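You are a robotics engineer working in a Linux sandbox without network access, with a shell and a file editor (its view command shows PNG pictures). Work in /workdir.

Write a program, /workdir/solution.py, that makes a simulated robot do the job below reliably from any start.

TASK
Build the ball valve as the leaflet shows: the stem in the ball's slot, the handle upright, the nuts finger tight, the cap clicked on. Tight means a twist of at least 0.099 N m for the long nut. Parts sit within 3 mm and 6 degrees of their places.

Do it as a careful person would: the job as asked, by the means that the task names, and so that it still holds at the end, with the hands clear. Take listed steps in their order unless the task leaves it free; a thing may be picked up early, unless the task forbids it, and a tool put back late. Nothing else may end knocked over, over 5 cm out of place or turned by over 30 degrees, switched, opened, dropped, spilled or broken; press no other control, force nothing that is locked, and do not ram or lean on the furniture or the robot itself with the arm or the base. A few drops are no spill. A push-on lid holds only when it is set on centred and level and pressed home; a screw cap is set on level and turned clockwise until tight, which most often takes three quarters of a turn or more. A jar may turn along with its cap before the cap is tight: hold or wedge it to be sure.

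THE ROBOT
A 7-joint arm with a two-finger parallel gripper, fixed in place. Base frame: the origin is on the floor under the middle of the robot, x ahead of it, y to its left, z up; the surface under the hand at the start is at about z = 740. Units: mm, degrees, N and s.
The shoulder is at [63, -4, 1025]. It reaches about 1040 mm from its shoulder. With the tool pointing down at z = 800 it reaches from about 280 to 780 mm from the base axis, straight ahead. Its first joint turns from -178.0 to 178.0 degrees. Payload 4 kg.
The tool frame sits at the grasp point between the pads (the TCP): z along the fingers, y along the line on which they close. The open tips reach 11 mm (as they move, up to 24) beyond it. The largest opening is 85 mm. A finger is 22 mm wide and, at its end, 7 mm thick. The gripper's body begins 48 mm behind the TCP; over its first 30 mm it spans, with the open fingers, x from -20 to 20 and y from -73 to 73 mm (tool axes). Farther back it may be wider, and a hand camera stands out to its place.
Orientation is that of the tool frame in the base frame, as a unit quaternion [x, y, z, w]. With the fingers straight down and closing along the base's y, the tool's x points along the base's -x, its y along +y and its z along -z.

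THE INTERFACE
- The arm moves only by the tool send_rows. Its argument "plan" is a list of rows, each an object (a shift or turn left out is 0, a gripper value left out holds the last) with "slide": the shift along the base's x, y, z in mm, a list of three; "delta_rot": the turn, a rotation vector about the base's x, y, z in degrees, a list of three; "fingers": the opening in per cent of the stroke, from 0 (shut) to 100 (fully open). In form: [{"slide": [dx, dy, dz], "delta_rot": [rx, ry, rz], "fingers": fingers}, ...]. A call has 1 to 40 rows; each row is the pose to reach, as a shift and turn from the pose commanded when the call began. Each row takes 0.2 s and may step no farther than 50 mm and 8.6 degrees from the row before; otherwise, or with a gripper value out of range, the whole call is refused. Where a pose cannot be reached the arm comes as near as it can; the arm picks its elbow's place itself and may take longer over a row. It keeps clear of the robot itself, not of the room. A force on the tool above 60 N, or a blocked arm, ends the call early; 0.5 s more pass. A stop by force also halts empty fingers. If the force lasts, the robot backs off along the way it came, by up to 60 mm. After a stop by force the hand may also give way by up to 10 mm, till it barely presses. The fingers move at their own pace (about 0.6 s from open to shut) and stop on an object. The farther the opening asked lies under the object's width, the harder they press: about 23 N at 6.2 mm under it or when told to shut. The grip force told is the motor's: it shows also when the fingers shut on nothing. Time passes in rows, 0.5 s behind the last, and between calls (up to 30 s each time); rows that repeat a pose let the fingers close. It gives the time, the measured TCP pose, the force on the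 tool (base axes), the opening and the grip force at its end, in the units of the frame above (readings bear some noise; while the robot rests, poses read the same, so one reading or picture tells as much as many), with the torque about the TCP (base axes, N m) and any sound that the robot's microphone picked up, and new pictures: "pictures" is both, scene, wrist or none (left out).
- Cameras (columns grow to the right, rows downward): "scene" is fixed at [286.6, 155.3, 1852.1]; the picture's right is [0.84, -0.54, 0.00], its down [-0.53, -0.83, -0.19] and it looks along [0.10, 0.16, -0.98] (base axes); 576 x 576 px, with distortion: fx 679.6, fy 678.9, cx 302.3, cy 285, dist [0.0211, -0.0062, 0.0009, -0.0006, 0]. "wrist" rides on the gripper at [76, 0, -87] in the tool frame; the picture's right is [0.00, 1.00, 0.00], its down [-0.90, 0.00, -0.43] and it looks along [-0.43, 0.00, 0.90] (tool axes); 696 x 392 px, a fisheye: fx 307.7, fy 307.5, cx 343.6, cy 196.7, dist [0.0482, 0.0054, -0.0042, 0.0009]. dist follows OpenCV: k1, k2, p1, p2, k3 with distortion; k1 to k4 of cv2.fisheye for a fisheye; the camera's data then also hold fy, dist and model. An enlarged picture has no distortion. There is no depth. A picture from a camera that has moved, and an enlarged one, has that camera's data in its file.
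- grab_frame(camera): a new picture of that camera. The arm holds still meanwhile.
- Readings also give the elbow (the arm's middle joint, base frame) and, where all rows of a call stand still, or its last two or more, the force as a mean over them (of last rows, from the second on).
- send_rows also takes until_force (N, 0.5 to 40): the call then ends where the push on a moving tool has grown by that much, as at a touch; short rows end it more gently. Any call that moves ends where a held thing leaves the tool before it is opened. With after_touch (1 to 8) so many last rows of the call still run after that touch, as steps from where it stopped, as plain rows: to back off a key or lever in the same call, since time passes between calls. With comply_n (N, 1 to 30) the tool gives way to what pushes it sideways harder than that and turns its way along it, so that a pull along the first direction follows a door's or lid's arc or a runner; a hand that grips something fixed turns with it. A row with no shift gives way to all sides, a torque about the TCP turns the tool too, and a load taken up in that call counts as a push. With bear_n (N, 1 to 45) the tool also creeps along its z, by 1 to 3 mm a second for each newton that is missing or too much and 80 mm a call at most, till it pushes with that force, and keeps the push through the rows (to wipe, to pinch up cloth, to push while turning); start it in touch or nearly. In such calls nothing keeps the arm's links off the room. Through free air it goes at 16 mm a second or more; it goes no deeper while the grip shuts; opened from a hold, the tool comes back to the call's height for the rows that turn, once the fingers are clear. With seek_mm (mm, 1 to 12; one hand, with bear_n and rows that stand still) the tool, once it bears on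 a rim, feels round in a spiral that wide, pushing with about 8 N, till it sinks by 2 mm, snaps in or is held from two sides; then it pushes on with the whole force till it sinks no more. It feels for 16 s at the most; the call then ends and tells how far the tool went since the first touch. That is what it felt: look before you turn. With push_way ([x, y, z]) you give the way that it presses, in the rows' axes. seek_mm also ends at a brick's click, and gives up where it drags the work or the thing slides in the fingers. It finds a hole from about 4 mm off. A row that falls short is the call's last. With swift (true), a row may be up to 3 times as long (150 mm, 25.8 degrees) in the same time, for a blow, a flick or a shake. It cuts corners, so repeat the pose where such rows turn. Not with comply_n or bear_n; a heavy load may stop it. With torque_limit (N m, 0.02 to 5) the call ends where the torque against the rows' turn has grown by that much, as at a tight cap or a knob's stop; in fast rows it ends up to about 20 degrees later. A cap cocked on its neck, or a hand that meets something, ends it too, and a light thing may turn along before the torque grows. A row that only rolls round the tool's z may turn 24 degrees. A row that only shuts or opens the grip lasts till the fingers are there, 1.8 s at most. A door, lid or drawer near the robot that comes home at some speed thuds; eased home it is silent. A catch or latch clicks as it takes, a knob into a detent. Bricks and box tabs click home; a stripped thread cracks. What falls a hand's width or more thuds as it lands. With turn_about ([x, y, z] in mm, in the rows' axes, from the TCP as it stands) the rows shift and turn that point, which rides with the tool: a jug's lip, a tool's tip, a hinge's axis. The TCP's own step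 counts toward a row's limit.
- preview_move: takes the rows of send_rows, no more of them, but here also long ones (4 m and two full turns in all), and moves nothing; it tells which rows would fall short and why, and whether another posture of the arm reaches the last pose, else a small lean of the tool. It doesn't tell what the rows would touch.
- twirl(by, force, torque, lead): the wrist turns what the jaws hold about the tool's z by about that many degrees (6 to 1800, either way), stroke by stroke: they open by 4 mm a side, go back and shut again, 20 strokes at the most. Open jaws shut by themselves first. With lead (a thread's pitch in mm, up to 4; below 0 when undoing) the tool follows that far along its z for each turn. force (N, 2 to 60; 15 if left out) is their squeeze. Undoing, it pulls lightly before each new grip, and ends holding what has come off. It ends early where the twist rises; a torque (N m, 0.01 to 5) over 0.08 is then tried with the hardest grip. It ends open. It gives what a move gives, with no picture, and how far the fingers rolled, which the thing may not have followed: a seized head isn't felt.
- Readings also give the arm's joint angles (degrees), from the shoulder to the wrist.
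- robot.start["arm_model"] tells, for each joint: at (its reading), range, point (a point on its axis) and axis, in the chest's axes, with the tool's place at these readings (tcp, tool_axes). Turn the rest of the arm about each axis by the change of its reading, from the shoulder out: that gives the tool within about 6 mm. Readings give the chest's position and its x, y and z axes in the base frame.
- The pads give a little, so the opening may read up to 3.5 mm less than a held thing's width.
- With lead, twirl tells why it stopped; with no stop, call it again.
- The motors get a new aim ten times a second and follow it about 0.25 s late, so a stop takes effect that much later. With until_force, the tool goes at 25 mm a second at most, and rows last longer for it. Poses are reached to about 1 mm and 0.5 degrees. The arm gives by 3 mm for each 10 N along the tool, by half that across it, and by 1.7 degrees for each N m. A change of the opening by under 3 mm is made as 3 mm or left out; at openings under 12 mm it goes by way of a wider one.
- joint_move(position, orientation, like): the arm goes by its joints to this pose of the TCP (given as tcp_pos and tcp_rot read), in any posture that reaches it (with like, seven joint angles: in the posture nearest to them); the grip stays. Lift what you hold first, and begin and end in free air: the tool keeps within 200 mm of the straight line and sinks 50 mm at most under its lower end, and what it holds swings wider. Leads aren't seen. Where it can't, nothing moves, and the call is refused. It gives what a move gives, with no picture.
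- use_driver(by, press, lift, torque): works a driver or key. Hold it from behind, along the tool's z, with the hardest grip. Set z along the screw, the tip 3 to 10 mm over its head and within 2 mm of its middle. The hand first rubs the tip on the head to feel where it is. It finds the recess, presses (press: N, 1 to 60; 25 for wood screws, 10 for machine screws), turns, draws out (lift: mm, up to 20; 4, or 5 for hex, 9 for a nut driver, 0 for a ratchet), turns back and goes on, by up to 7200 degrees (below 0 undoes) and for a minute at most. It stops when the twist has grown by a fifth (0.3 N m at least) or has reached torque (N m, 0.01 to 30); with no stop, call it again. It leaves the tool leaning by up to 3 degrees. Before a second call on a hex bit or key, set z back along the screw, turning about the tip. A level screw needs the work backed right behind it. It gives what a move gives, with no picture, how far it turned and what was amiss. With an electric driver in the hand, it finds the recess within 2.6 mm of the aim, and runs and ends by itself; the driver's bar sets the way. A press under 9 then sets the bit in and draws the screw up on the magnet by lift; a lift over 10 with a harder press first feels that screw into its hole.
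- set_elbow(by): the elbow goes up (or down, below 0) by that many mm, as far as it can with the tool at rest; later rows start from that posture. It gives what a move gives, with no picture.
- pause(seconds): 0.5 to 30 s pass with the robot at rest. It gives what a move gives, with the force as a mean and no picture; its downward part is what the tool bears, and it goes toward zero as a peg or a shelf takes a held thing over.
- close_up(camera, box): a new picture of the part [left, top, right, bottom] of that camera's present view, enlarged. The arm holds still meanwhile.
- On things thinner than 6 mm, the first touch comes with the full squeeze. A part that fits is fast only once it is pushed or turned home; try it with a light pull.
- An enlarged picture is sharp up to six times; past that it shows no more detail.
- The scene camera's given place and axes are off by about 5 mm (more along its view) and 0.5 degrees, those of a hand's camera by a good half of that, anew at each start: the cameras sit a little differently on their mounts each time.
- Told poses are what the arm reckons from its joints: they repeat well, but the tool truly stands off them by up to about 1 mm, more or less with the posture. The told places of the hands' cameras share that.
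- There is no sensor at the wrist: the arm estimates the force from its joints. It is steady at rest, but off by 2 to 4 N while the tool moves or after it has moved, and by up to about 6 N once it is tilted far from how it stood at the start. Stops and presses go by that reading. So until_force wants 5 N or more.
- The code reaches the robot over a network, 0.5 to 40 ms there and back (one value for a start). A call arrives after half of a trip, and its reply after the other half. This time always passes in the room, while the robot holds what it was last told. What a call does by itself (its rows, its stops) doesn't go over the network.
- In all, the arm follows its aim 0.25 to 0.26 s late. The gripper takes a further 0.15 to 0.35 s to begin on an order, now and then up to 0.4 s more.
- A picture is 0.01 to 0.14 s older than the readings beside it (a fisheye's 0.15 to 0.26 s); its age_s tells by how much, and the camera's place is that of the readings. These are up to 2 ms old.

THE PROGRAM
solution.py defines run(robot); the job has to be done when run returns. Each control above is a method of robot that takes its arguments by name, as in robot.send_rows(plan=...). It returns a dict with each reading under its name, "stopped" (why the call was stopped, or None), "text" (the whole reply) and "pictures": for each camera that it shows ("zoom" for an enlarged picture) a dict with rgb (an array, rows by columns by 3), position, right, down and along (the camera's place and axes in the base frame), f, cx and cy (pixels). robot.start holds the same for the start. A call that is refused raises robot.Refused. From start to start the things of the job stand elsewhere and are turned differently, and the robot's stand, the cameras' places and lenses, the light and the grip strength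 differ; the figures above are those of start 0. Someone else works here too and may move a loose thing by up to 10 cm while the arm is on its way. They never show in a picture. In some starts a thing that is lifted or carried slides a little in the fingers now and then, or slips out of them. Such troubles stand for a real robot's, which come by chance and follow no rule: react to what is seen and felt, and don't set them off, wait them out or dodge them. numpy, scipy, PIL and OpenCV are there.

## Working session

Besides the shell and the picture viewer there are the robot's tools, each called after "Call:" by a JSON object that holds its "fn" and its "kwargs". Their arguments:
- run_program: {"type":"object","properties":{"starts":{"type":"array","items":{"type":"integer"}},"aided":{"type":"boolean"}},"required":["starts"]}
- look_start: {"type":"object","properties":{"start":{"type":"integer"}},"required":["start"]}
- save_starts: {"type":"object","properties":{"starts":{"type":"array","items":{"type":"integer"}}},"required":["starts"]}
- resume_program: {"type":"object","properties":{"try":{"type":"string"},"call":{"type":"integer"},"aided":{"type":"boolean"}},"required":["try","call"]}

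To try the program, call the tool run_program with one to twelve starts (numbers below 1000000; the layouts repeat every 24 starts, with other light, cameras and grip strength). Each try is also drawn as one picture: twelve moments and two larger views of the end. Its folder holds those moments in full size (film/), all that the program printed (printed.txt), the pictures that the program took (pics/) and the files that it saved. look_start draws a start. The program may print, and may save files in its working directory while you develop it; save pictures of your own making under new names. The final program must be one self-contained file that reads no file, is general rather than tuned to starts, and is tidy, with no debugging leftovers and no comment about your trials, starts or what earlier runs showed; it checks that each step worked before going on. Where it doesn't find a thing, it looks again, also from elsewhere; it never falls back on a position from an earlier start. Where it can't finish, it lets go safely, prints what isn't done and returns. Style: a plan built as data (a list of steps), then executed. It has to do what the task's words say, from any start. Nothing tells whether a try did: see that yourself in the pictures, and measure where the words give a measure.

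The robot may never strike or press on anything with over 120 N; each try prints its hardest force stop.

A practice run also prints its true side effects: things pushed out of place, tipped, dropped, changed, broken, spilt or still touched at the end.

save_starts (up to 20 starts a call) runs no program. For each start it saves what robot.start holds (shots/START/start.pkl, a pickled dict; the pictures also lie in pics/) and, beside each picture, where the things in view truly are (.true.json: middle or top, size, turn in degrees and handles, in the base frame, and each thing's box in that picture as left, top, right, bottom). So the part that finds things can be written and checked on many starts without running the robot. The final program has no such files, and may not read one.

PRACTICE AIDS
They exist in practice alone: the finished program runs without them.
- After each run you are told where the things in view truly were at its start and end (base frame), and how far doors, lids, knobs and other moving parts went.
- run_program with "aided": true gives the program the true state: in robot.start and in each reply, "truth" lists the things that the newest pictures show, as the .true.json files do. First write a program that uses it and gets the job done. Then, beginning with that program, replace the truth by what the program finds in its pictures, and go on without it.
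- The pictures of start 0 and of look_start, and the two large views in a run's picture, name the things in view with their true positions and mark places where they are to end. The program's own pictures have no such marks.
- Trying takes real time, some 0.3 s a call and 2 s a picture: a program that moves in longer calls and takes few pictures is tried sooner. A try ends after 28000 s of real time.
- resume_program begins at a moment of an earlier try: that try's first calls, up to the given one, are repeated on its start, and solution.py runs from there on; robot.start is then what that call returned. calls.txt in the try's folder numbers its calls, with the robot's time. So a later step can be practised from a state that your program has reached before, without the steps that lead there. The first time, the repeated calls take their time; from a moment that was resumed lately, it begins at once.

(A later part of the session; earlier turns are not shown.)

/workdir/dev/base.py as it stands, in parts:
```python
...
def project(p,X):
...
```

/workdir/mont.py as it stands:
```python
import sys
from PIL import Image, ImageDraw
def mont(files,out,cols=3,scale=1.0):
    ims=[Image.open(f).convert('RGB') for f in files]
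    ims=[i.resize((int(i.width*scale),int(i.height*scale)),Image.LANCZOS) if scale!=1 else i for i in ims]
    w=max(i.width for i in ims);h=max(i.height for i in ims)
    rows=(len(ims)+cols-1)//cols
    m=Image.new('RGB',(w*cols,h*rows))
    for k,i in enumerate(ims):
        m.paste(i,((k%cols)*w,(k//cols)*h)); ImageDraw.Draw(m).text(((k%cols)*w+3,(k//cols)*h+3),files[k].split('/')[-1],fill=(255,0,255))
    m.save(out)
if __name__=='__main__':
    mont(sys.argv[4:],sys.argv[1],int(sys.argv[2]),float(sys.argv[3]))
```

View /tmp/a.png

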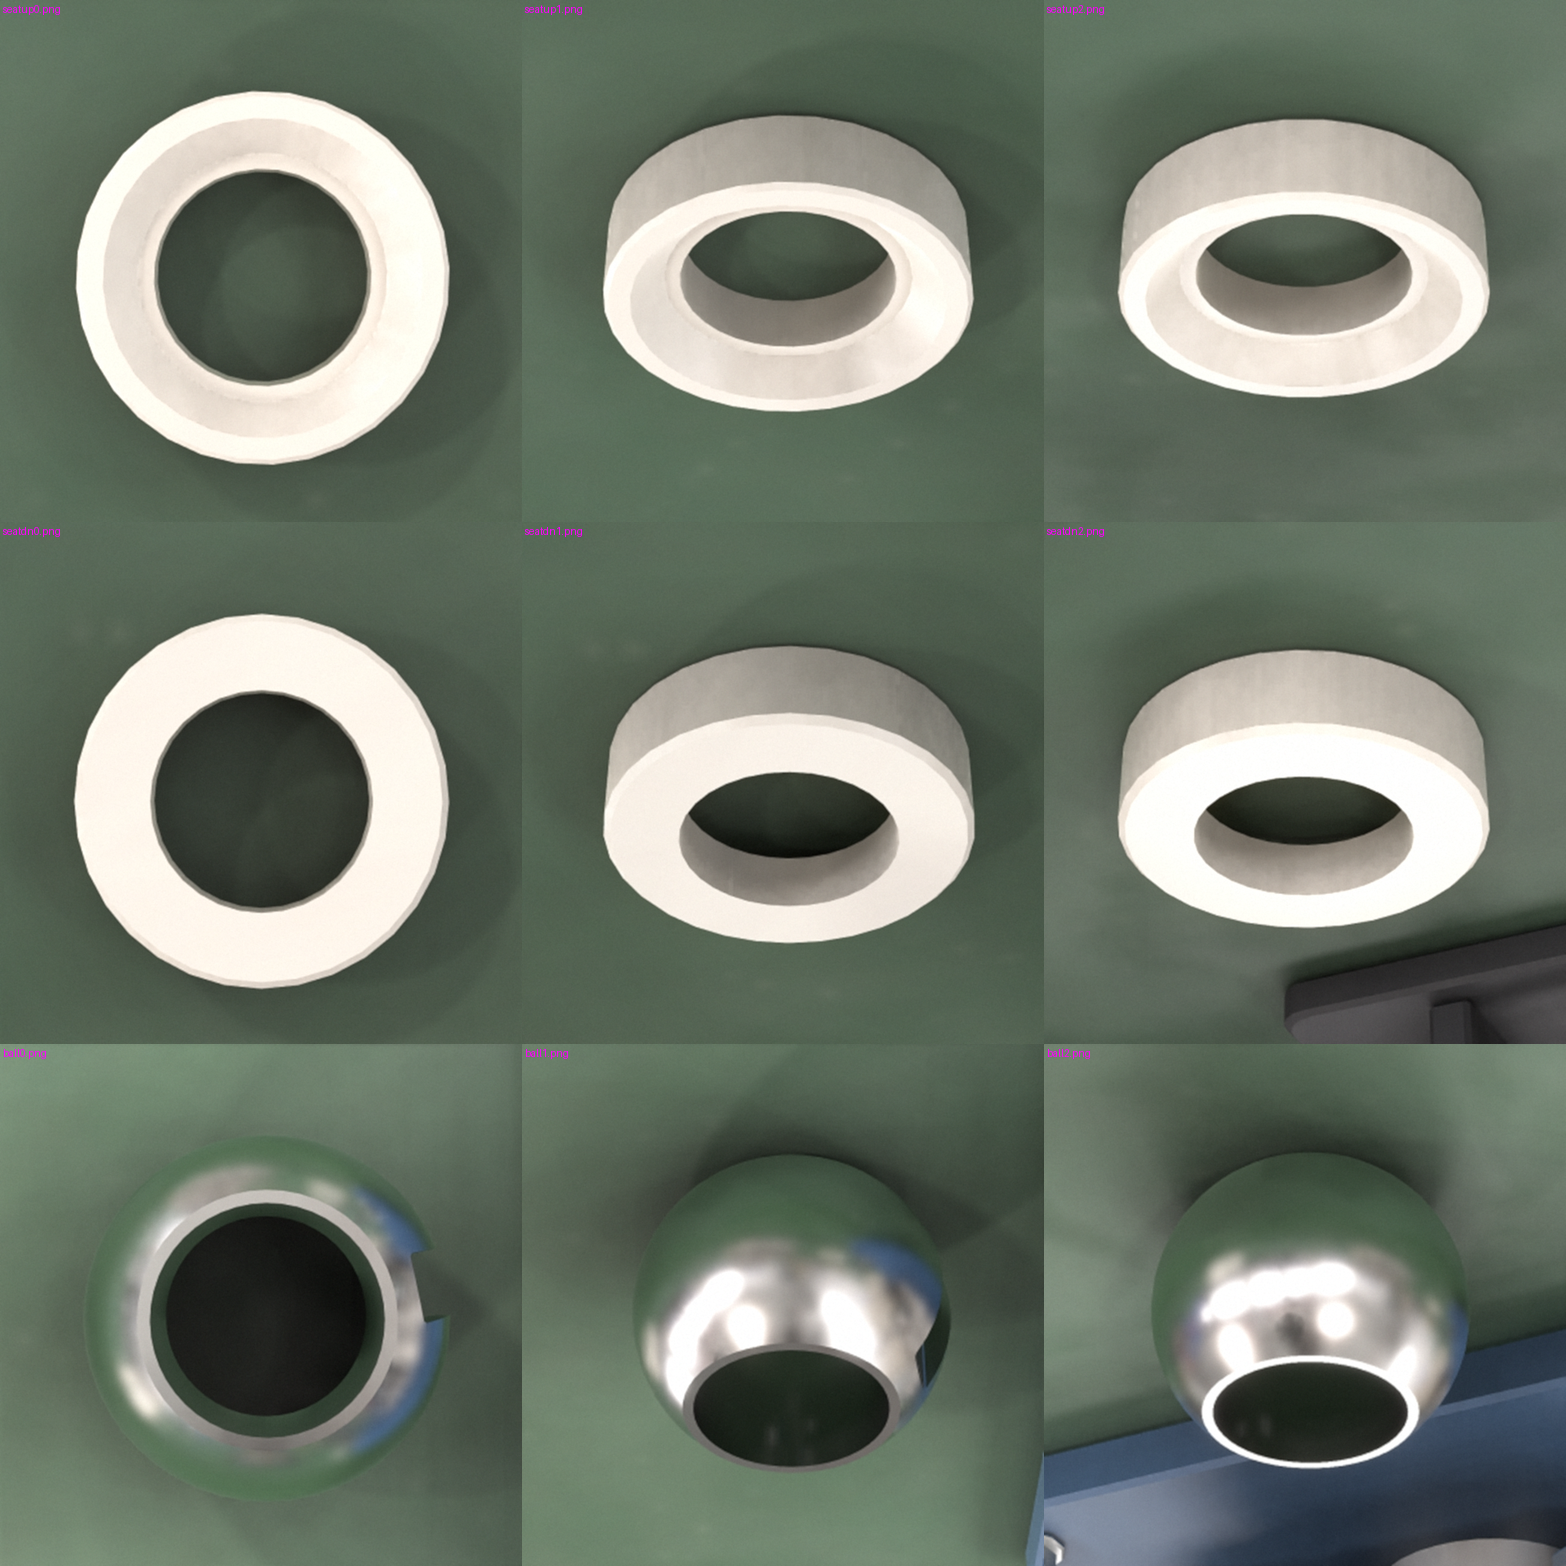

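View /tmp/b.png

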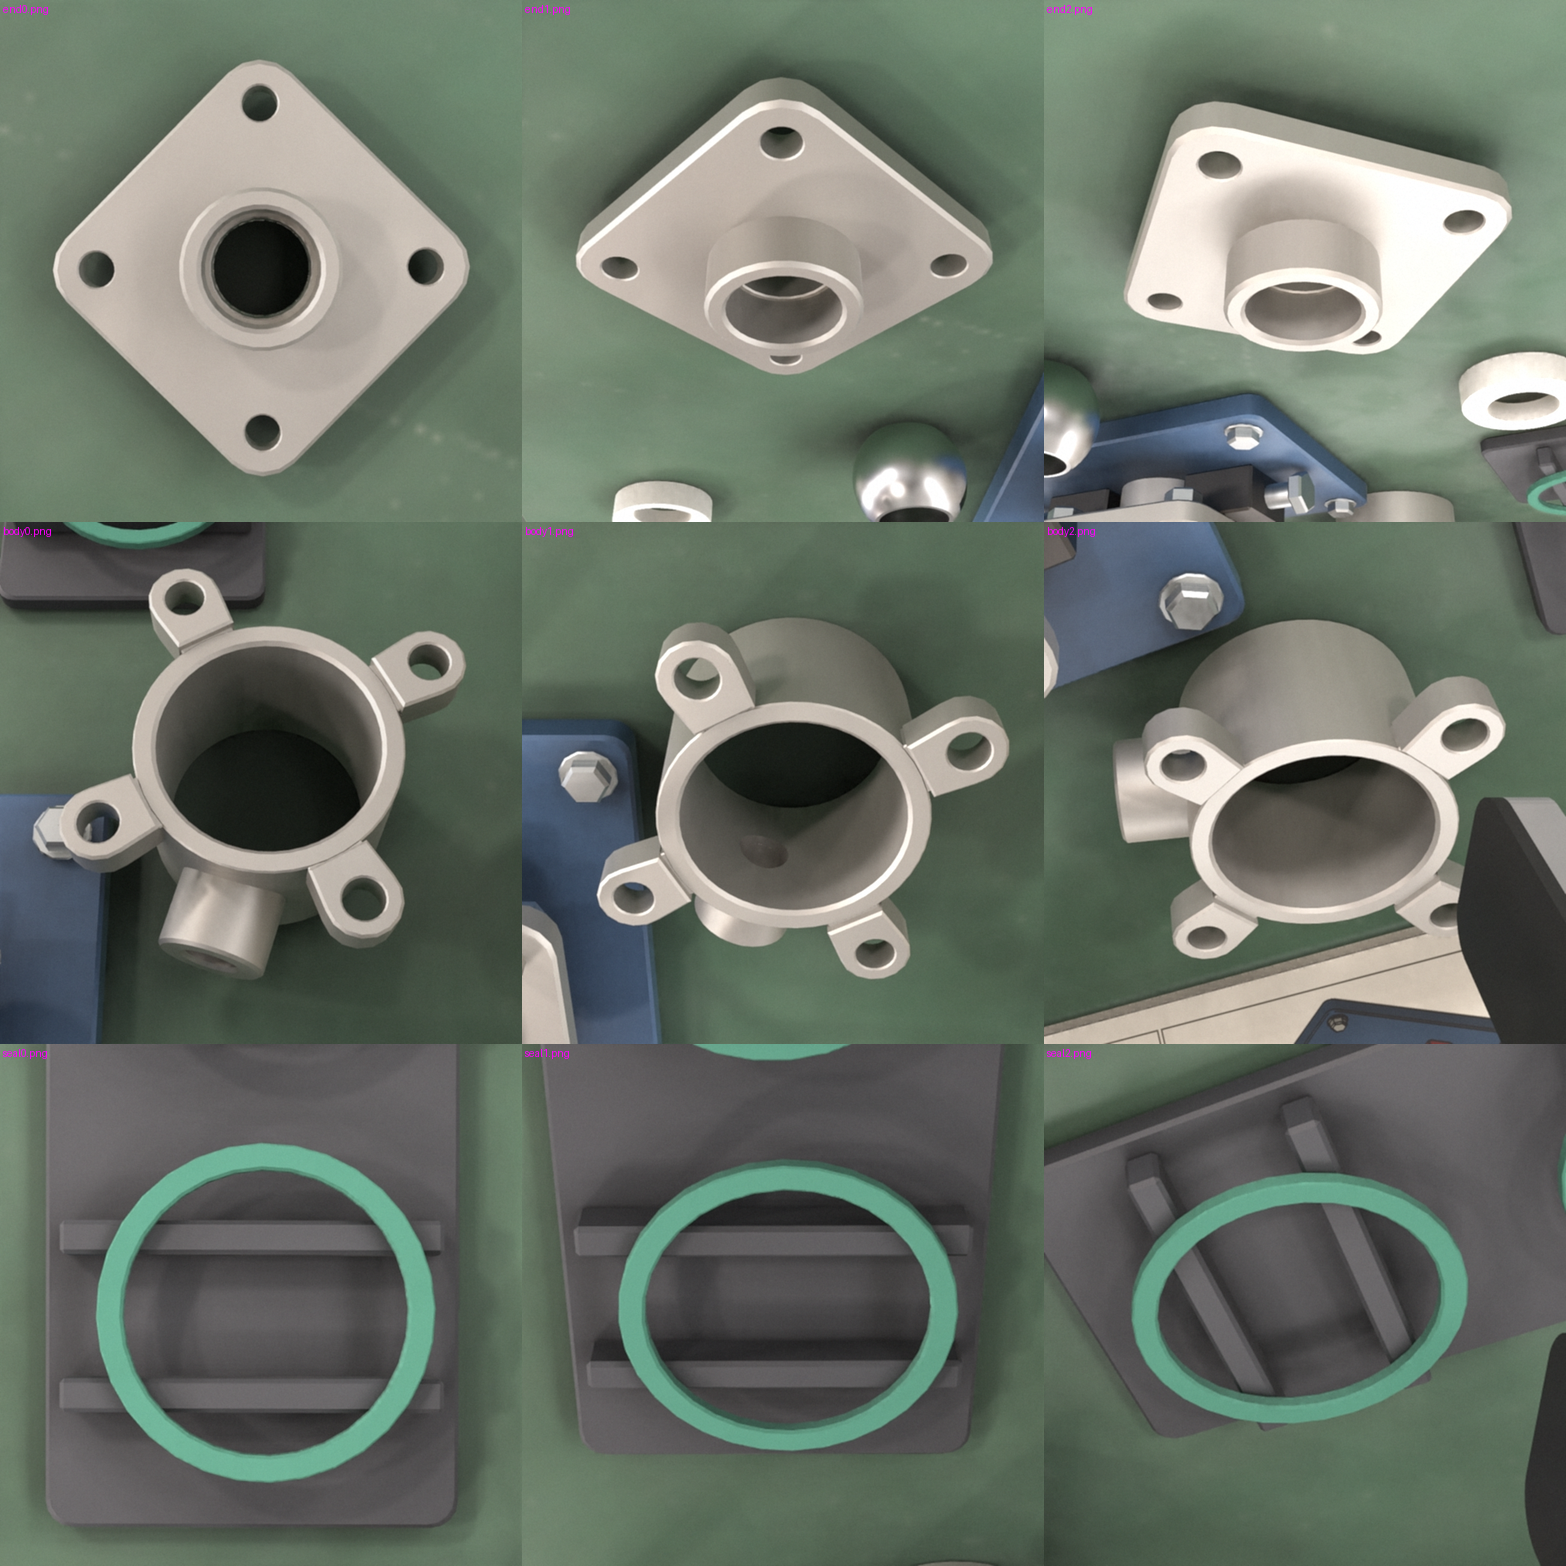

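```bash
cd /workdir; python3 mont.py /tmp/a.png 5 0.55 /tmp/g/stem?.png /tmp/g/ring?.png /tmp/g/handle?.png /tmp/g/cap?.png /tmp/g/wash?.png /tmp/g/nut[01].png; cd dev; python3 -c "
import pickle,numpy as np
D=pickle.load(open('geo4.pkl','rb'))
for n in ['fix','body','seal']:
  for z in D[n]: print(n,z['tcp'],z['q'],np.round(z['along'],2))
"
```

```text
fix [313.0, 450.0, 930.6] [29.9, 47.1, -59.8, 80.6, 40.8, 75.3, 133.4] [ 0.3   0.31 -0.9 ]
fix [360.1, 466.4, 928.8] [29.6, 60.5, -52.8, 51.3, 20.8, 93.5, 112.3] [ 0.01  0.   -1.  ]
fix [313.6, 481.8, 930.7] [43.4, 42.0, -35.8, 74.4, 24.5, 71.0, 55.1] [ 0.31 -0.3  -0.9 ]
fix [329.8, 436.2, 928.7] [21.1, 28.9, -38.8, 105.5, 5.6, 30.9, 32.8] [-0.   -0.01 -1.  ]
fix [345.9, 482.7, 930.7] [52.7, 40.2, -12.4, 70.7, 8.5, 70.0, -20.3] [-0.3  -0.31 -0.9 ]
fix [300.0, 466.3, 929.1] [83.9, 31.1, 11.1, 93.1, 23.5, 51.7, -88.8] [-0.01  0.   -1.  ]
fix [346.7, 449.9, 930.5] [63.2, 35.7, 10.2, 78.3, -6.6, 66.5, -97.2] [-0.31  0.3  -0.9 ]
fix [308.6, 444.8, 928.3] [62.5, 21.1, -4.5, 110.7, 23.9, 26.6, -40.7] [-0.   -0.01 -1.  ]
fix [350.9, 444.8, 928.4] [10.2, 53.4, -66.0, 82.3, 26.0, 63.1, 63.8] [ 0.   -0.01 -1.  ]
fix [273.1, 522.4, 902.7] [67.8, 59.1, -35.4, 52.8, 49.5, 99.7, 37.9] [ 0.58 -0.58 -0.56]
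fix [268.3, 403.8, 895.5] [32.1, 30.2, -55.3, 130.2, 95.9, 41.8, 64.4] [ 0.62  0.61 -0.49]
body [404.1, 531.0, 851.7] [14.6, 72.7, -60.6, 62.9, 13.3, 61.7, 85.2] [-0.23  0.23 -0.94]
body [315.7, 619.2, 881.4] [61.2, 64.2, -33.8, 35.4, 34.4, 88.2, 54.8] [ 0.36 -0.36 -0.86]
body [284.3, 515.9, 872.3] [45.0, 48.4, -47.9, 83.8, 49.2, 63.2, 95.2] [ 0.55  0.2  -0.81]
seal [269.3, 617.7, 843.6] [37.0, 65.2, -57.5, 66.2, 32.2, 57.3, 53.4] [ 0.01 -0.01 -1.  ]
seal [215.7, 669.9, 873.2] [72.4, 70.6, -41.4, 23.0, 42.6, 95.0, 47.8] [ 0.36 -0.36 -0.86]
seal [184.2, 567.3, 864.1] [57.9, 52.4, -49.0, 78.2, 51.6, 67.7, 84.6] [ 0.55  0.21 -0.81]
```

View /tmp/a.png

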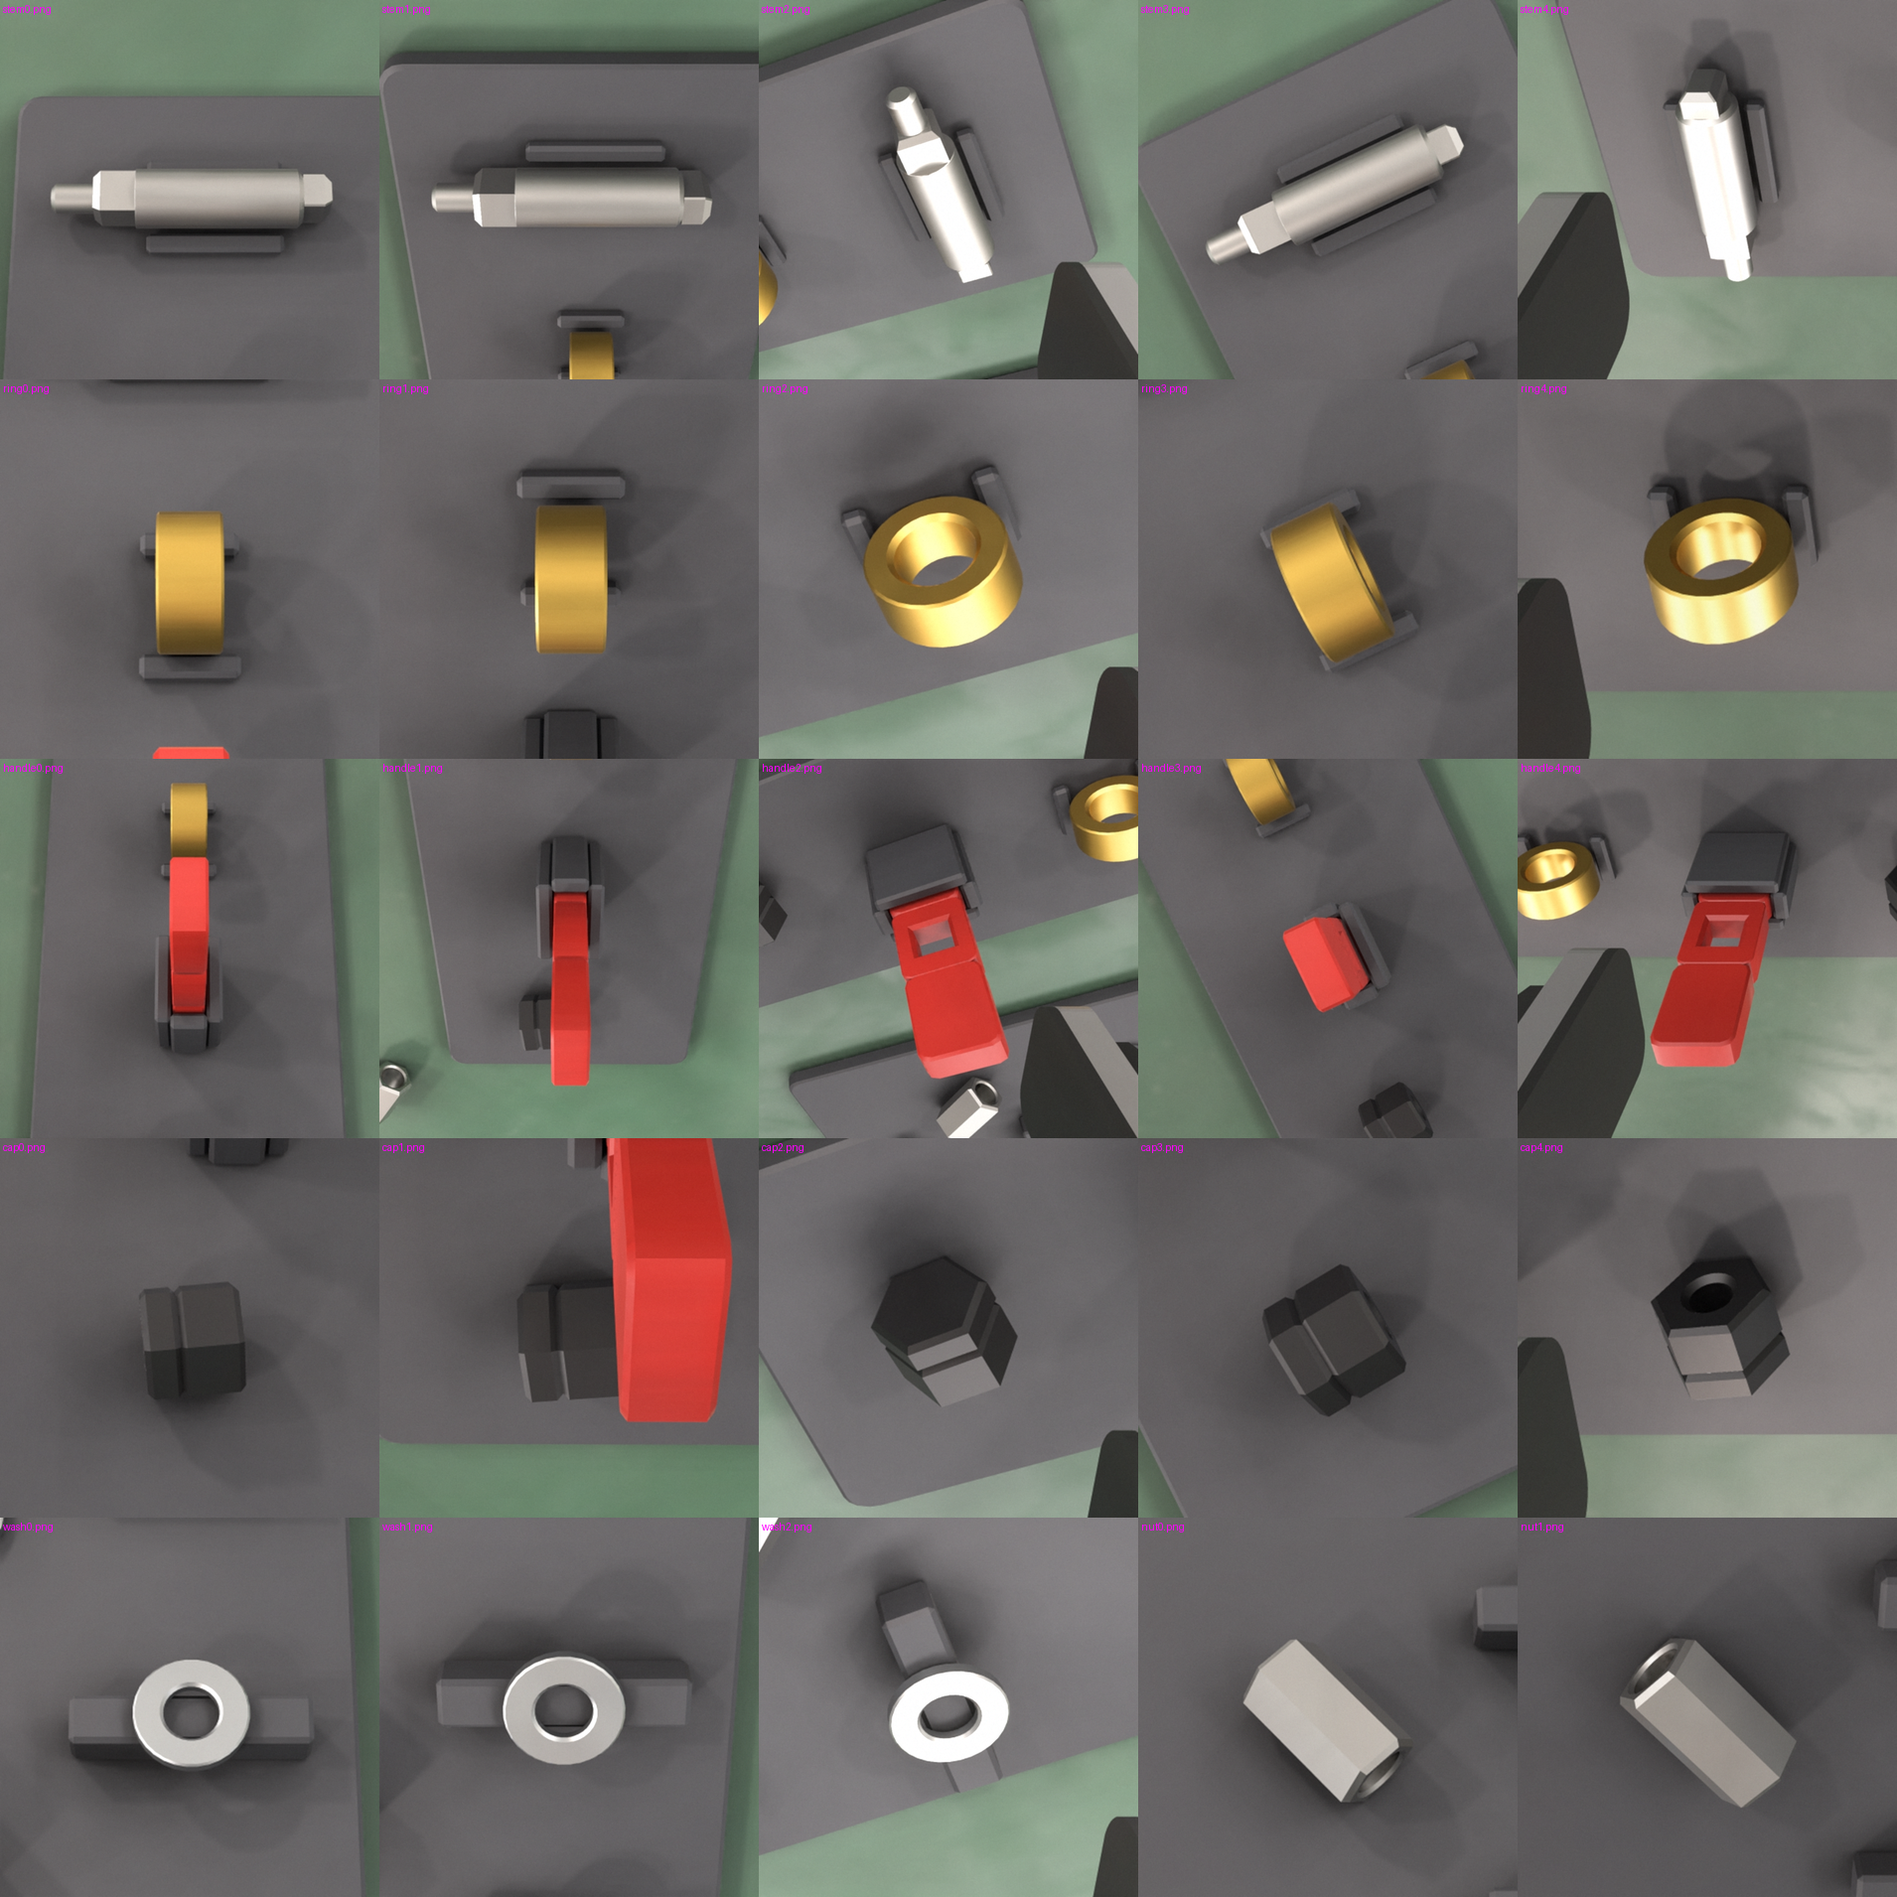

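```bash
cd /workdir; python3 mont.py /tmp/a.png 2 1 /tmp/g/fix1.png /tmp/g/fix10.png ; ls runs/005_start4/film; python3 -c "
from PIL import Image
ims=[]
for s,box in ((3,(300,0,500,220)),(7,(100,0,260,200)),(10,(40,0,200,200)),(11,(180,0,340,200))):
    i=Image.open(f'shots/{s}/pics/000_scene.png').crop(box); ims.append(i.resize((int(i.width*500/i.height),500),Image.LANCZOS))
m=Image.new('RGB',(sum(i.width for i in ims),500));x=0
for i in ims: m.paste(i,(x,0));x+=i.width
m.save('/tmp/b.png')"
```

```text
00_0s.png
01_19s.png
02_35s.png
03_60s.png
04_76s.png
05_94s.png
06_115s.png
07_138s.png
08_164s.png
09_204s.png
10_240s.png
11_281s.png
```

View /tmp/a.png

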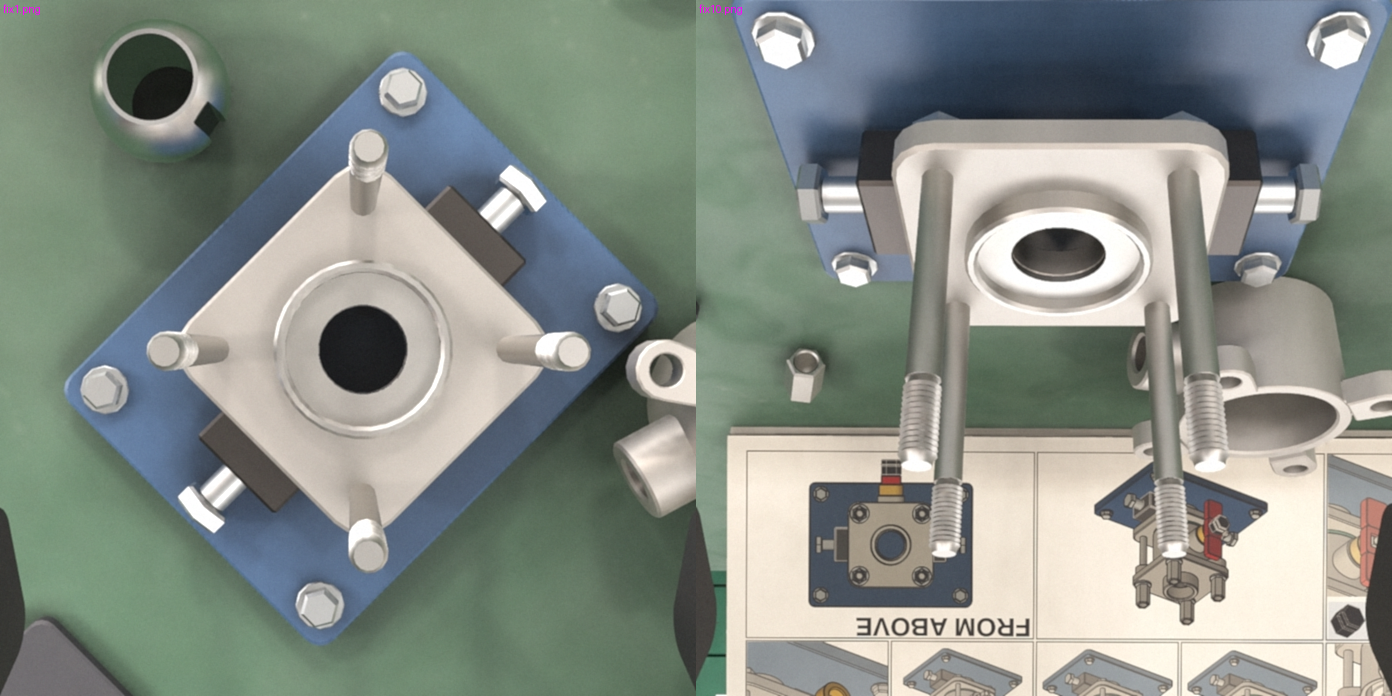

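View /tmp/b.png

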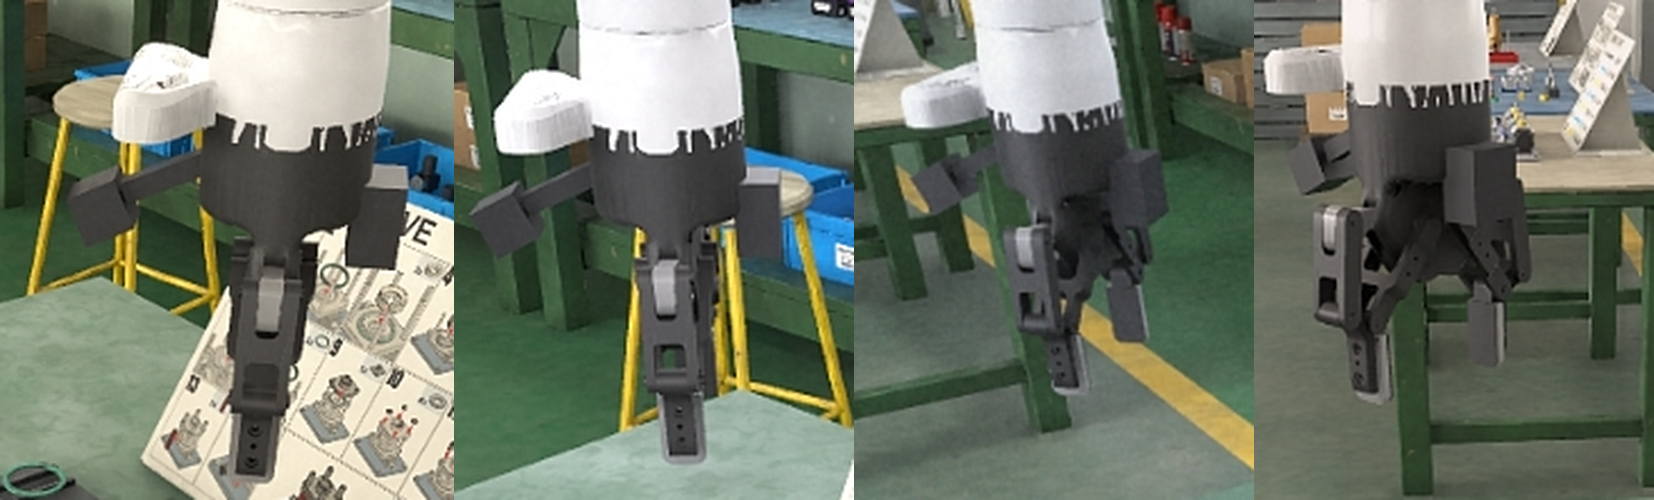

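```bash
cd /workdir/dev; cat > tri.py <<'E'
import pickle,numpy as np
from base import *
D=pickle.load(open('geo4.pkl','rb'))
def ray(z,uv):
    d=z['along']+z['right']*(uv[0]-z['cx'])/z['f']+z['down']*(uv[1]-z['cy'])/z['f'];return d/np.linalg.norm(d)
def tri(obs):
    A=np.zeros((3,3));b=np.zeros(3)
    for z,uv in obs:
        d=ray(z,uv);M=np.eye(3)-np.outer(d,d);A+=M;b+=M@z['position']
    X=np.linalg.solve(A,b);return X,[np.round(project(z,X)[0]-uv,1) for z,uv in obs]
def onz(z,uv,h):
    d=ray(z,uv);return z['position']+d*(h-z['position'][2])/d[2]
if __name__=='__main__':
    a,b=D['fix'][1],D['fix'][10]
    for n,u,v in [('bore',(363,350),(1059-696,253)),('stud',(369,147),(917-696,466)),('stud',(572,351),(1210-696,466)),('stud',(165,351),(944-696,553)),('stud',(368,554),(1174-696,553)),
      ('foot',(363,205),(937-696,175)),('bolt',(402,92),(1338-696,48)),('bolt',(619,307),(1338-696,48)),('bolt',(103,390),(783-696,48))]:
        print(n,*tri([(a,u),(b,v)]))
    for n,u,v in [('stud',(369,147),(1210-696,466)),('stud',(165,351),(917-696,466)),('stud',(572,351),(1174-696,553)),('stud',(368,554),(944-696,553)),('foot',(363,205),(1183-696,175))]:
        print(n,*tri([(a,u),(b,v)]))
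E
python3 tri.py
```

```text
bore [330.15 470.91 779.02] [array([ 2. , -2.1]), array([-3., -0.])]
stud [306.84 446.85 859.75] [array([-119. ,   82.9]), array([141.7,  29.3])]
stud [326.74 520.52 826.25] [array([ 13. , -16.1]), array([-17.5,  -1.4])]
stud [328.71 434.08 869.52] [array([ 9.6, -8.2]), array([-11.8,   1.5])]
stud [344.39 485.4  861.41] [array([  81.4, -129.1]), array([-116.4,   27.1])]
foot [306.64 446.58 788.4 ] [array([-87. ,  56.1]), array([119. ,  26.3])]
bolt [250.5  483.3  753.25] [array([ 2., -3.]), array([-4.6, -0.3])]
bolt [302.95 593.1  629.37] [array([ 14.9, -22.1]), array([-29.5,   1.2])]
bolt [343.2  391.02 753.4 ] [array([ 1.1, -0.8]), array([-1.9,  0.1])]
stud [288.47 470.53 851.99] [array([ 2.4, -3.1]), array([-3.9, -0.5])]
stud [330.08 429.33 852.18] [array([ 1.8, -1.5]), array([-2.4,  0.3])]
stud [329.58 511.76 852.06] [array([ 2.7, -3.1]), array([-3.2, -0.4])]
stud [370.96 470.45 852.34] [array([ 2.1, -1.9]), array([-2.3,  0.2])]
foot [288.87 470.96 776.54] [array([ 2.3, -2.8]), array([-4.2, -0.2])]
```

```bash
mkdir -p /workdir/dev/src; cd /workdir/dev/src; cat > a_geom.py <<'E'
import cv2
import numpy as np
from scipy.optimize import least_squares
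from scipy.spatial.transform import Rotation

# ---------------------------------------------------------------- poses (4 x 4, mm, degrees)


def shift(x=0.0, y=0.0, z=0.0):
    T = np.eye(4)
    T[:3, 3] = x, y, z
    return T


def turn(x=0.0, y=0.0, z=0.0):
    """The pose that turns by this rotation vector."""
    T = np.eye(4)
    T[:3, :3] = Rotation.from_rotvec([x, y, z], degrees=True).as_matrix()
    return T


def inv(T):
    return np.linalg.inv(T)


def apply(T, points):
    return np.asarray(points, float) @ T[:3, :3].T + T[:3, 3]


def rotvec(T):
    return Rotation.from_matrix(T[:3, :3]).as_rotvec(degrees=True)


def placed(T, position):
    """The same orientation at another position."""
    T = T.copy()
    T[:3, 3] = position
    return T


def norm(v):
    return np.linalg.norm(v, axis=-1)


def unit(v):
    return v / (norm(v)[..., None] + 1e-12)


def wrap(angle, period=360.0):
    return (angle + period / 2) % period - period / 2


def heading(v):
    return np.degrees(np.arctan2(v[1], v[0]))


def angle_between(a, b):
    return np.degrees(np.arccos(np.clip(unit(np.asarray(a, float)) @ unit(np.asarray(b, float)), -1, 1)))


# ---------------------------------------------------------------- shapes


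def outline(sides, half_x, half_y=None, corner=None):
    """A convex outline as its sides' directions and distances; a rounded rectangle with `corner`."""
    a = np.arange(sides) * 2 * np.pi / sides
    normals = np.stack([np.cos(a), np.sin(a)], 1)
    if half_y is None:
        return normals, np.full(sides, float(half_x))
    corner = corner or 0.0
    return normals, np.abs(normals) @ [half_x - corner, half_y - corner] + corner


ROUND = outline(36, 0)


class Solid:
    """An outline swept along z and grown by the profile's (z, offset) pairs; a hole takes stuff away."""

    def __init__(self, shape, profile, at=None, hole=False):
        self.normals, self.reach = shape
        self.profile = np.array(profile, float)
        self.at = np.eye(4) if at is None else at
        self.back = inv(self.at)
        self.hole = hole

    def contains(self, points, grow):
        p = apply(self.back, points)
        z, offset = self.profile.T
        if self.normals is ROUND[0]:
            out = np.hypot(p[..., 0], p[..., 1])
        else:
            out = (p[..., :2] @ self.normals.T - self.reach).max(-1)
        if self.hole:
            return (out < np.interp(p[..., 2], z, offset) - grow) & (p[..., 2] > z[0] - 1) & (p[..., 2] < z[-1] + 1)
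        return (out < np.interp(p[..., 2], z, offset) + grow) & (p[..., 2] > z[0] - grow) & (p[..., 2] < z[-1] + grow)

    def edges(self, spacing):
        """Points on the facets' edges, each with its direction and the normals of its two faces."""
        n, after = self.normals, np.roll(self.normals, -1, 0)
        z, offset = self.profile.T
        corner = np.linalg.inv(np.stack([n, after], 1))
        reach = np.stack([self.reach, np.roll(self.reach, -1)], 1)
        xy = np.einsum('kab,ikb->ika', corner, reach + offset[:, None, None])
        v = np.dstack([xy, np.broadcast_to(z[:, None], xy.shape[:2])])
        side = np.dstack([np.diff(z)[:, None, None] * n, np.repeat(-np.diff(offset)[:, None], len(n), 1)])
        side = unit(side) * (-1 if self.hole else 1)
        cap = np.tile([0.0, 0.0, 1.0], (1, len(n), 1))
        faces = np.concatenate([-cap, side, cap])
        rings = np.roll(v, 1, 1), v, faces[:-1], faces[1:]
        ribs = v[:-1], v[1:], side, np.roll(side, -1, 1)
        a, b, n1, n2 = (np.concatenate([r.reshape(-1, 3), m.reshape(-1, 3)]) for r, m in zip(rings, ribs))
        count = np.maximum(np.round(norm(b - a) / spacing), norm(b - a) > 0.2 * spacing).astype(int)
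        k = np.repeat(np.arange(len(a)), count)
        share = (np.arange(len(k)) - np.repeat(np.cumsum(count) - count, count) + 0.5) / count[k]
        R = self.at[:3, :3].T
        return apply(self.at, a[k] + (b - a)[k] * share[:, None]), unit(b - a)[k] @ R, n1[k] @ R, n2[k] @ R


def slab(shape, z0, z1, grow=0.0, bevel=0.0, at=None, hole=False):
    """A straight solid whose two rims are bevelled."""
    rim = grow + (bevel if hole else -bevel)
    profile = [(z0, rim), (z0 + bevel, grow), (z1 - bevel, grow), (z1, rim)] if bevel else [(z0, grow), (z1, grow)]
    return Solid(shape, profile, at, hole)


def box(x0, x1, y0, y1, z0, z1, bevel=0.0, hole=False):
    return slab(outline(4, (x1 - x0) / 2, (y1 - y0) / 2), z0, z1, 0, bevel, shift((x0 + x1) / 2, (y0 + y1) / 2), hole)


class Model:
    """A thing's shape, with the edges that a camera may see of it."""
    SIGHT = np.concatenate([[0.8, 1.5, 2.5], np.arange(4, 110, 3.0)])

    def __init__(self, solids, spacing=1.0):
        self.solids = solids
        parts = [s.edges(spacing) for s in solids]
        keep = np.concatenate([~self.contains(p[0], -0.25) & self.contains(p[0], 0.25) for p in parts])
        self.points, self.tangents, self.n1, self.n2 = (np.concatenate(c)[keep] for c in zip(*parts))
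        self.crease = (self.n1 * self.n2).sum(1) < 0.88
        self.radius = norm(self.points).max()

    def contains(self, points, grow=0.0):
        inside = np.zeros(points.shape[:-1], bool)
        for s in self.solids:
            inside = inside & ~s.contains(points, grow) if s.hole else inside | s.contains(points, grow)
        return inside

    def visible(self, T, eye, screens=()):
        """Indices and weights of the edge points seen from `eye`; screens are (model, pose) in the way."""
        sight = unit(apply(inv(T), eye) - self.points)
        a, b = (sight * self.n1).sum(1) > 0, (sight * self.n2).sum(1) > 0
        k = np.flatnonzero((a != b) | (a & b & self.crease))
        rays = self.points[k, None] + sight[k, None] * self.SIGHT[:, None]
        hidden = self.contains(rays[:, self.SIGHT < 2 * self.radius], -0.2).any(1)
        for model, pose in screens:
            hidden |= model.contains(apply(inv(pose) @ T, rays), 0.3).any(1)
        k = k[~hidden]
        return k, np.where(a[k] != b[k], 1.0, 0.5)
E
cat > c_view.py <<'E'


# ---------------------------------------------------------------- pictures


class View:
    """A picture with its camera; `mount` corrects the camera's told pose."""

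    def __init__(self, picture, mount=np.eye(4)):
        self.data = picture
        self.rgb = picture['rgb'].astype(np.float32)
        told = np.eye(4)
        told[:3] = np.stack([picture[k] for k in ('right', 'down', 'along', 'position')], 1)
        told[:3, :3] = Rotation.from_matrix(told[:3, :3]).as_matrix()
        self.told = told
        self.pose = told @ mount
        self.fields = {}

    @property
    def eye(self):
        return self.pose[:3, 3]

    def project(self, points, pose=None):
        p, d = apply(inv(self.pose if pose is None else pose), points), self.data
        x, y, z = p[..., 0], p[..., 1], p[..., 2]
        if d.get('model') == 'fisheye':
            r = np.hypot(x, y) + 1e-9
            t = np.arctan2(r, z)
            scale = t * np.polyval([*d['dist'][::-1], 1], t * t) / r
            u, v = x * scale, y * scale
        else:
            u, v = x / np.maximum(z, 1), y / np.maximum(z, 1)
            if 'dist' in d:
                k1, k2, p1, p2, k3 = d['dist']
                r2 = np.minimum(u * u + v * v, 1)
                scale = 1 + r2 * (k1 + r2 * (k2 + r2 * k3))
                u, v = (u * scale + 2 * p1 * u * v + p2 * (r2 + 2 * u * u),
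                        v * scale + 2 * p2 * u * v + p1 * (r2 + 2 * v * v))
        return np.stack([d['cx'] + d['f'] * u, d['cy'] + d.get('fy', d['f']) * v], -1)

    def shows(self, uv, margin=3):
        h, w = self.rgb.shape[:2]
        return (uv[..., 0] > margin) & (uv[..., 0] < w - 1 - margin) & (uv[..., 1] > margin) & (uv[..., 1] < h - 1 - margin)

    def scale(self, point):
        """Pixels per mm at this point."""
        return self.data['f'] / max(apply(inv(self.pose), point)[2], 1)

    def tone(self):
        """The picture, smoothed, with its dark tones spread."""
        if 'tone' not in self.fields:
            self.fields['tone'] = cv2.GaussianBlur(np.sqrt(self.rgb + 10) * 20, (0, 0), 1.0)
        return self.fields['tone']

    def grain(self, blur):
        """The edges' doubled direction, weighted by their strength and spread by `blur` pixels."""
        blur = round(2 ** (round(2 * np.log2(max(blur, 0.7))) / 2), 2)
        if blur not in self.fields:
            self.fields[blur] = edge_field(self.tone(), blur)
        return self.fields[blur]

    def trace(self, model, T, screens=()):
        """The model's visible edge points, their places and normals in the picture, and their weights."""
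        k, weight = model.visible(T, self.eye, screens)
        points = model.points[k]
        uv = self.project(apply(T, points))
        along = self.project(apply(T, points + 0.1 * model.tangents[k])) - uv
        weight = weight * np.minimum(norm(along) / (0.1 * self.scale(T[:3, 3])), 1)
        seen = self.shows(uv)
        return points[seen], uv[seen], unit(along[seen])[:, ::-1] * [1, -1], weight[seen]

    def nearest_edge(self, uv, normal, reach):
        """How far along each normal the best edge lies (pixels), and how distinct it is (0 to 1)."""
        n = int(np.ceil(reach)) + 2
        steps = np.arange(-n, n + 1.0)
        line = uv[:, None] + normal[:, None] * steps[:, None]
        side = normal[:, None, ::-1] * [1.5, -1.5]
        left, middle, right = (sample(self.tone(), line + k * side) for k in (-1, 0, 1))
        across = norm(np.gradient(left + middle + right, axis=1)) / 3
        power = np.maximum(across - norm(left - right) / 3, 0)
        peak = np.zeros_like(power, bool)
        peak[:, 1:-1] = (across[:, 1:-1] >= across[:, :-2]) & (across[:, 1:-1] > across[:, 2:])
        merit = peak * power / (power + 8) * np.exp(-(steps / reach) ** 2)
        best = np.clip(merit.argmax(1), 1, 2 * n - 1)
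        rows = np.arange(len(uv))
        a, b, c = (across[rows, best + k] for k in (-1, 0, 1))
        fine = np.clip(0.5 * (a - c) / np.minimum(a - 2 * b + c, -1e-6), -0.5, 0.5)
        found = power[rows, best] * peak[rows, best]
        return steps[best] + fine, found ** 2 / (found ** 2 + 9)


def sample(image, uv):
    flat = uv.reshape(-1, uv.shape[-2], 2).astype(np.float32)
    out = cv2.remap(image, flat, None, cv2.INTER_LINEAR, borderMode=cv2.BORDER_REPLICATE)
    return out.reshape(uv.shape[:-1] + image.shape[2:])


def edge_field(tone, blur):
    gx, gy = (cv2.Sobel(tone, cv2.CV_32F, a, 1 - a, scale=0.125) for a in (1, 0))
    xx, yy, xy = (gx * gx).sum(2), (gy * gy).sum(2), (gx * gy).sum(2)
    field = np.dstack([xx - yy, 2 * xy]) / (xx + yy + 16)[..., None]
    return cv2.GaussianBlur(field, (0, 0), blur) * np.hypot(1, blur / 2)


def doubled(normal):
    return np.stack([normal[..., 0] ** 2 - normal[..., 1] ** 2, 2 * normal[..., 0] * normal[..., 1]], -1)


def fit(model, T, views, spread, reaches=(1.6, 0.9, 0.5), screens=(), axes=np.eye(4)):
    """Pull the model's edges onto the pictures' edges. `spread` is how unsure the pose is in its three
    shifts and three turns, along `axes`. Returns the pose and the share of edges that agree with it."""
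    start, x = T, np.zeros(6)
    spread = np.maximum(np.array(spread, float), 1e-4)

    def moved(x):
        step = axes[:3, :3] @ x[:3], axes[:3, :3] @ x[3:]
        return placed(turn(*step[1]) @ start, start[:3, 3] + step[0])

    agree = 0.0
    for reach in reaches:
        traces = [(view, view.trace(model, moved(x), screens)) for view in views]
        traces = [(view, t) for view, t in traces if len(t[0]) > 8]
        if not traces:
            return T, 0.0
        for _ in range(3):
            T = moved(x)
            nudged = [moved(x + 0.01 * e) for e in np.eye(6)]
            rows, gaps, weights, shares = [], [], [], []
            for view, (points, _, normal, weight) in traces:
                scale = view.scale(T[:3, 3])
                uv = view.project(apply(T, points))
                gap, distinct = view.nearest_edge(uv, normal, max(reach * scale, 2))
                rows.append(np.stack([((view.project(apply(N, points)) - uv) * normal).sum(1) for N in nudged], 1) * 100 / scale)
                gaps.append(gap / scale)
                weights.append(weight * distinct)
                shares.append(weight)
            J, gap, weight, share = (np.concatenate(c) for c in (rows, gaps, weights, shares))
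            step = np.zeros(6)
            for _ in range(4):
                w = weight / (1 + ((gap - J @ step) / (0.4 * reach)) ** 2) * 600 / share.sum()
                step = np.linalg.solve(J.T @ (J * w[:, None]) + np.diag(spread ** -2), J.T @ (w * gap) - x / spread ** 2)
            x = x + step
            agree = (weight * np.exp(-((gap - J @ step) / 0.4) ** 2)).sum() / share.sum()
    return moved(x), agree
E
cat > b_models.py <<'E'


# ---------------------------------------------------------------- the valve's parts (z along each part's axis)

STUDS = [(-29.0, 29.0), (29.0, 29.0), (-29.0, -29.0), (29.0, -29.0)]
FORWARD = turn(x=-90)      # lays a solid's z along y
SIDEWAYS = turn(y=90)      # lays a solid's z along x
FIXTURE = Model([
    slab(outline(16, 75, 58, 6), 0, 8, 0, 1),
    slab(outline(16, 40, 40, 12), 28, 36, 0, 1),
    *[Solid(ROUND, [(36, 4), (110.8, 4), (112, 2.8)], shift(x, y)) for x, y in STUDS],
    *[slab(ROUND, 8, 9.5, 7.5, at=shift(x, y)) for x in (-64, 64) for y in (-47, 47)],
    *[box(x - 15, x + 15, -14, 14, 8, 26) for x in (-36, 36)],
    Solid(ROUND, [(36, 23.8), (41, 23.8), (42, 22.8)]),
    Solid(ROUND, [(20, 12), (39, 12), (39.01, 21), (41, 21), (42, 22)], hole=True),
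], 2.0)
E
cd ..; cat > lib.py <<'E'
import glob,pickle,os
_src=''.join(open(f).read() for f in sorted(glob.glob('/workdir/dev/src/*.py')))
exec(compile(_src,'/tmp/_all.py','exec'));open('/tmp/_all.py','w').write(_src)
np.set_printoptions(precision=2,suppress=True,linewidth=200)
from PIL import Image
def draw(view,items,screens=(),up=1):
    im=np.clip(view.rgb,0,255).astype(np.uint8).copy()
    if up!=1: im=cv2.resize(im,None,fx=up,fy=up,interpolation=cv2.INTER_CUBIC)
    for m,T in items:
        P,uv,n,w=view.trace(m,T,screens)
        for (u,v),ww in zip((uv+.5)*up-.5,w): cv2.circle(im,(int(u*16),int(v*16)),14,(255,0,0) if ww>.55 else (255,0,255),-1,cv2.LINE_AA,4)
    return im
def grid(ims,out='/tmp/a.png',cols=3,s=1):
    ims=[cv2.resize(i,None,fx=s,fy=s,interpolation=cv2.INTER_AREA) if s!=1 else i for i in ims]
    h=max(i.shape[0] for i in ims);w=max(i.shape[1] for i in ims);rows=(len(ims)+cols-1)//cols
    m=np.zeros((h*rows,w*cols,3),np.uint8)
    for k,i in enumerate(ims): m[k//cols*h:k//cols*h+i.shape[0],k%cols*w:k%cols*w+i.shape[1]]=i
    Image.fromarray(m).save(out)
E
cat > t1.py <<'E'
from lib import *
import time
D=pickle.load(open('geo4.pkl','rb'))
ims=[]
for z in D['fix']:
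    v=View(z);t=time.time()
    T,a=fit(FIXTURE,shift(330,470.5,740)@turn(z=-45),[v],[5,5,5,2,2,2],(4,2,1,.5))
    print(T[:3,3],rotvec(T),a,time.time()-t);ims.append(draw(v,[(FIXTURE,T)]))
grid([ims[1],ims[10],ims[0],ims[9]],cols=2)
E
python3 t1.py
```

```text
[327.95 470.13 745.83] [ -0.06   0.08 -44.83] 0.44869500348350694 0.3419346809387207
[330.59 470.11 745.21] [  0.1   -0.17 -44.9 ] 0.4392910120312051 0.30095911026000977
[329.81 470.23 745.24] [ -0.11  -0.77 -44.84] 0.44378245622353507 0.2897069454193115
[330.23 468.89 745.24] [  0.01  -0.35 -44.9 ] 0.4464470544549037 0.30274009704589844
[330.63 469.62 745.52] [ -0.41  -0.39 -44.8 ] 0.40534705723478004 0.31132006645202637
[328.75 469.15 745.27] [ -0.16  -0.31 -44.9 ] 0.429219667715146 0.2727499008178711
[329.44 468.72 745.95] [  0.11   0.54 -44.63] 0.4039883332271353 0.33354616165161133
[329.34 468.69 745.58] [ -0.09  -0.38 -44.88] 0.44092029161851487 0.29649949073791504
[330.25 469.08 744.66] [  0.04  -0.21 -44.93] 0.4401809020012906 0.2911570072174072
[329.09 470.32 742.81] [ -0.63  -1.44 -44.64] 0.42607021422571406 0.28875184059143066
[326.7  468.17 744.78] [  0.66  -0.19 -44.85] 0.3868595581499784 0.29992175102233887
```

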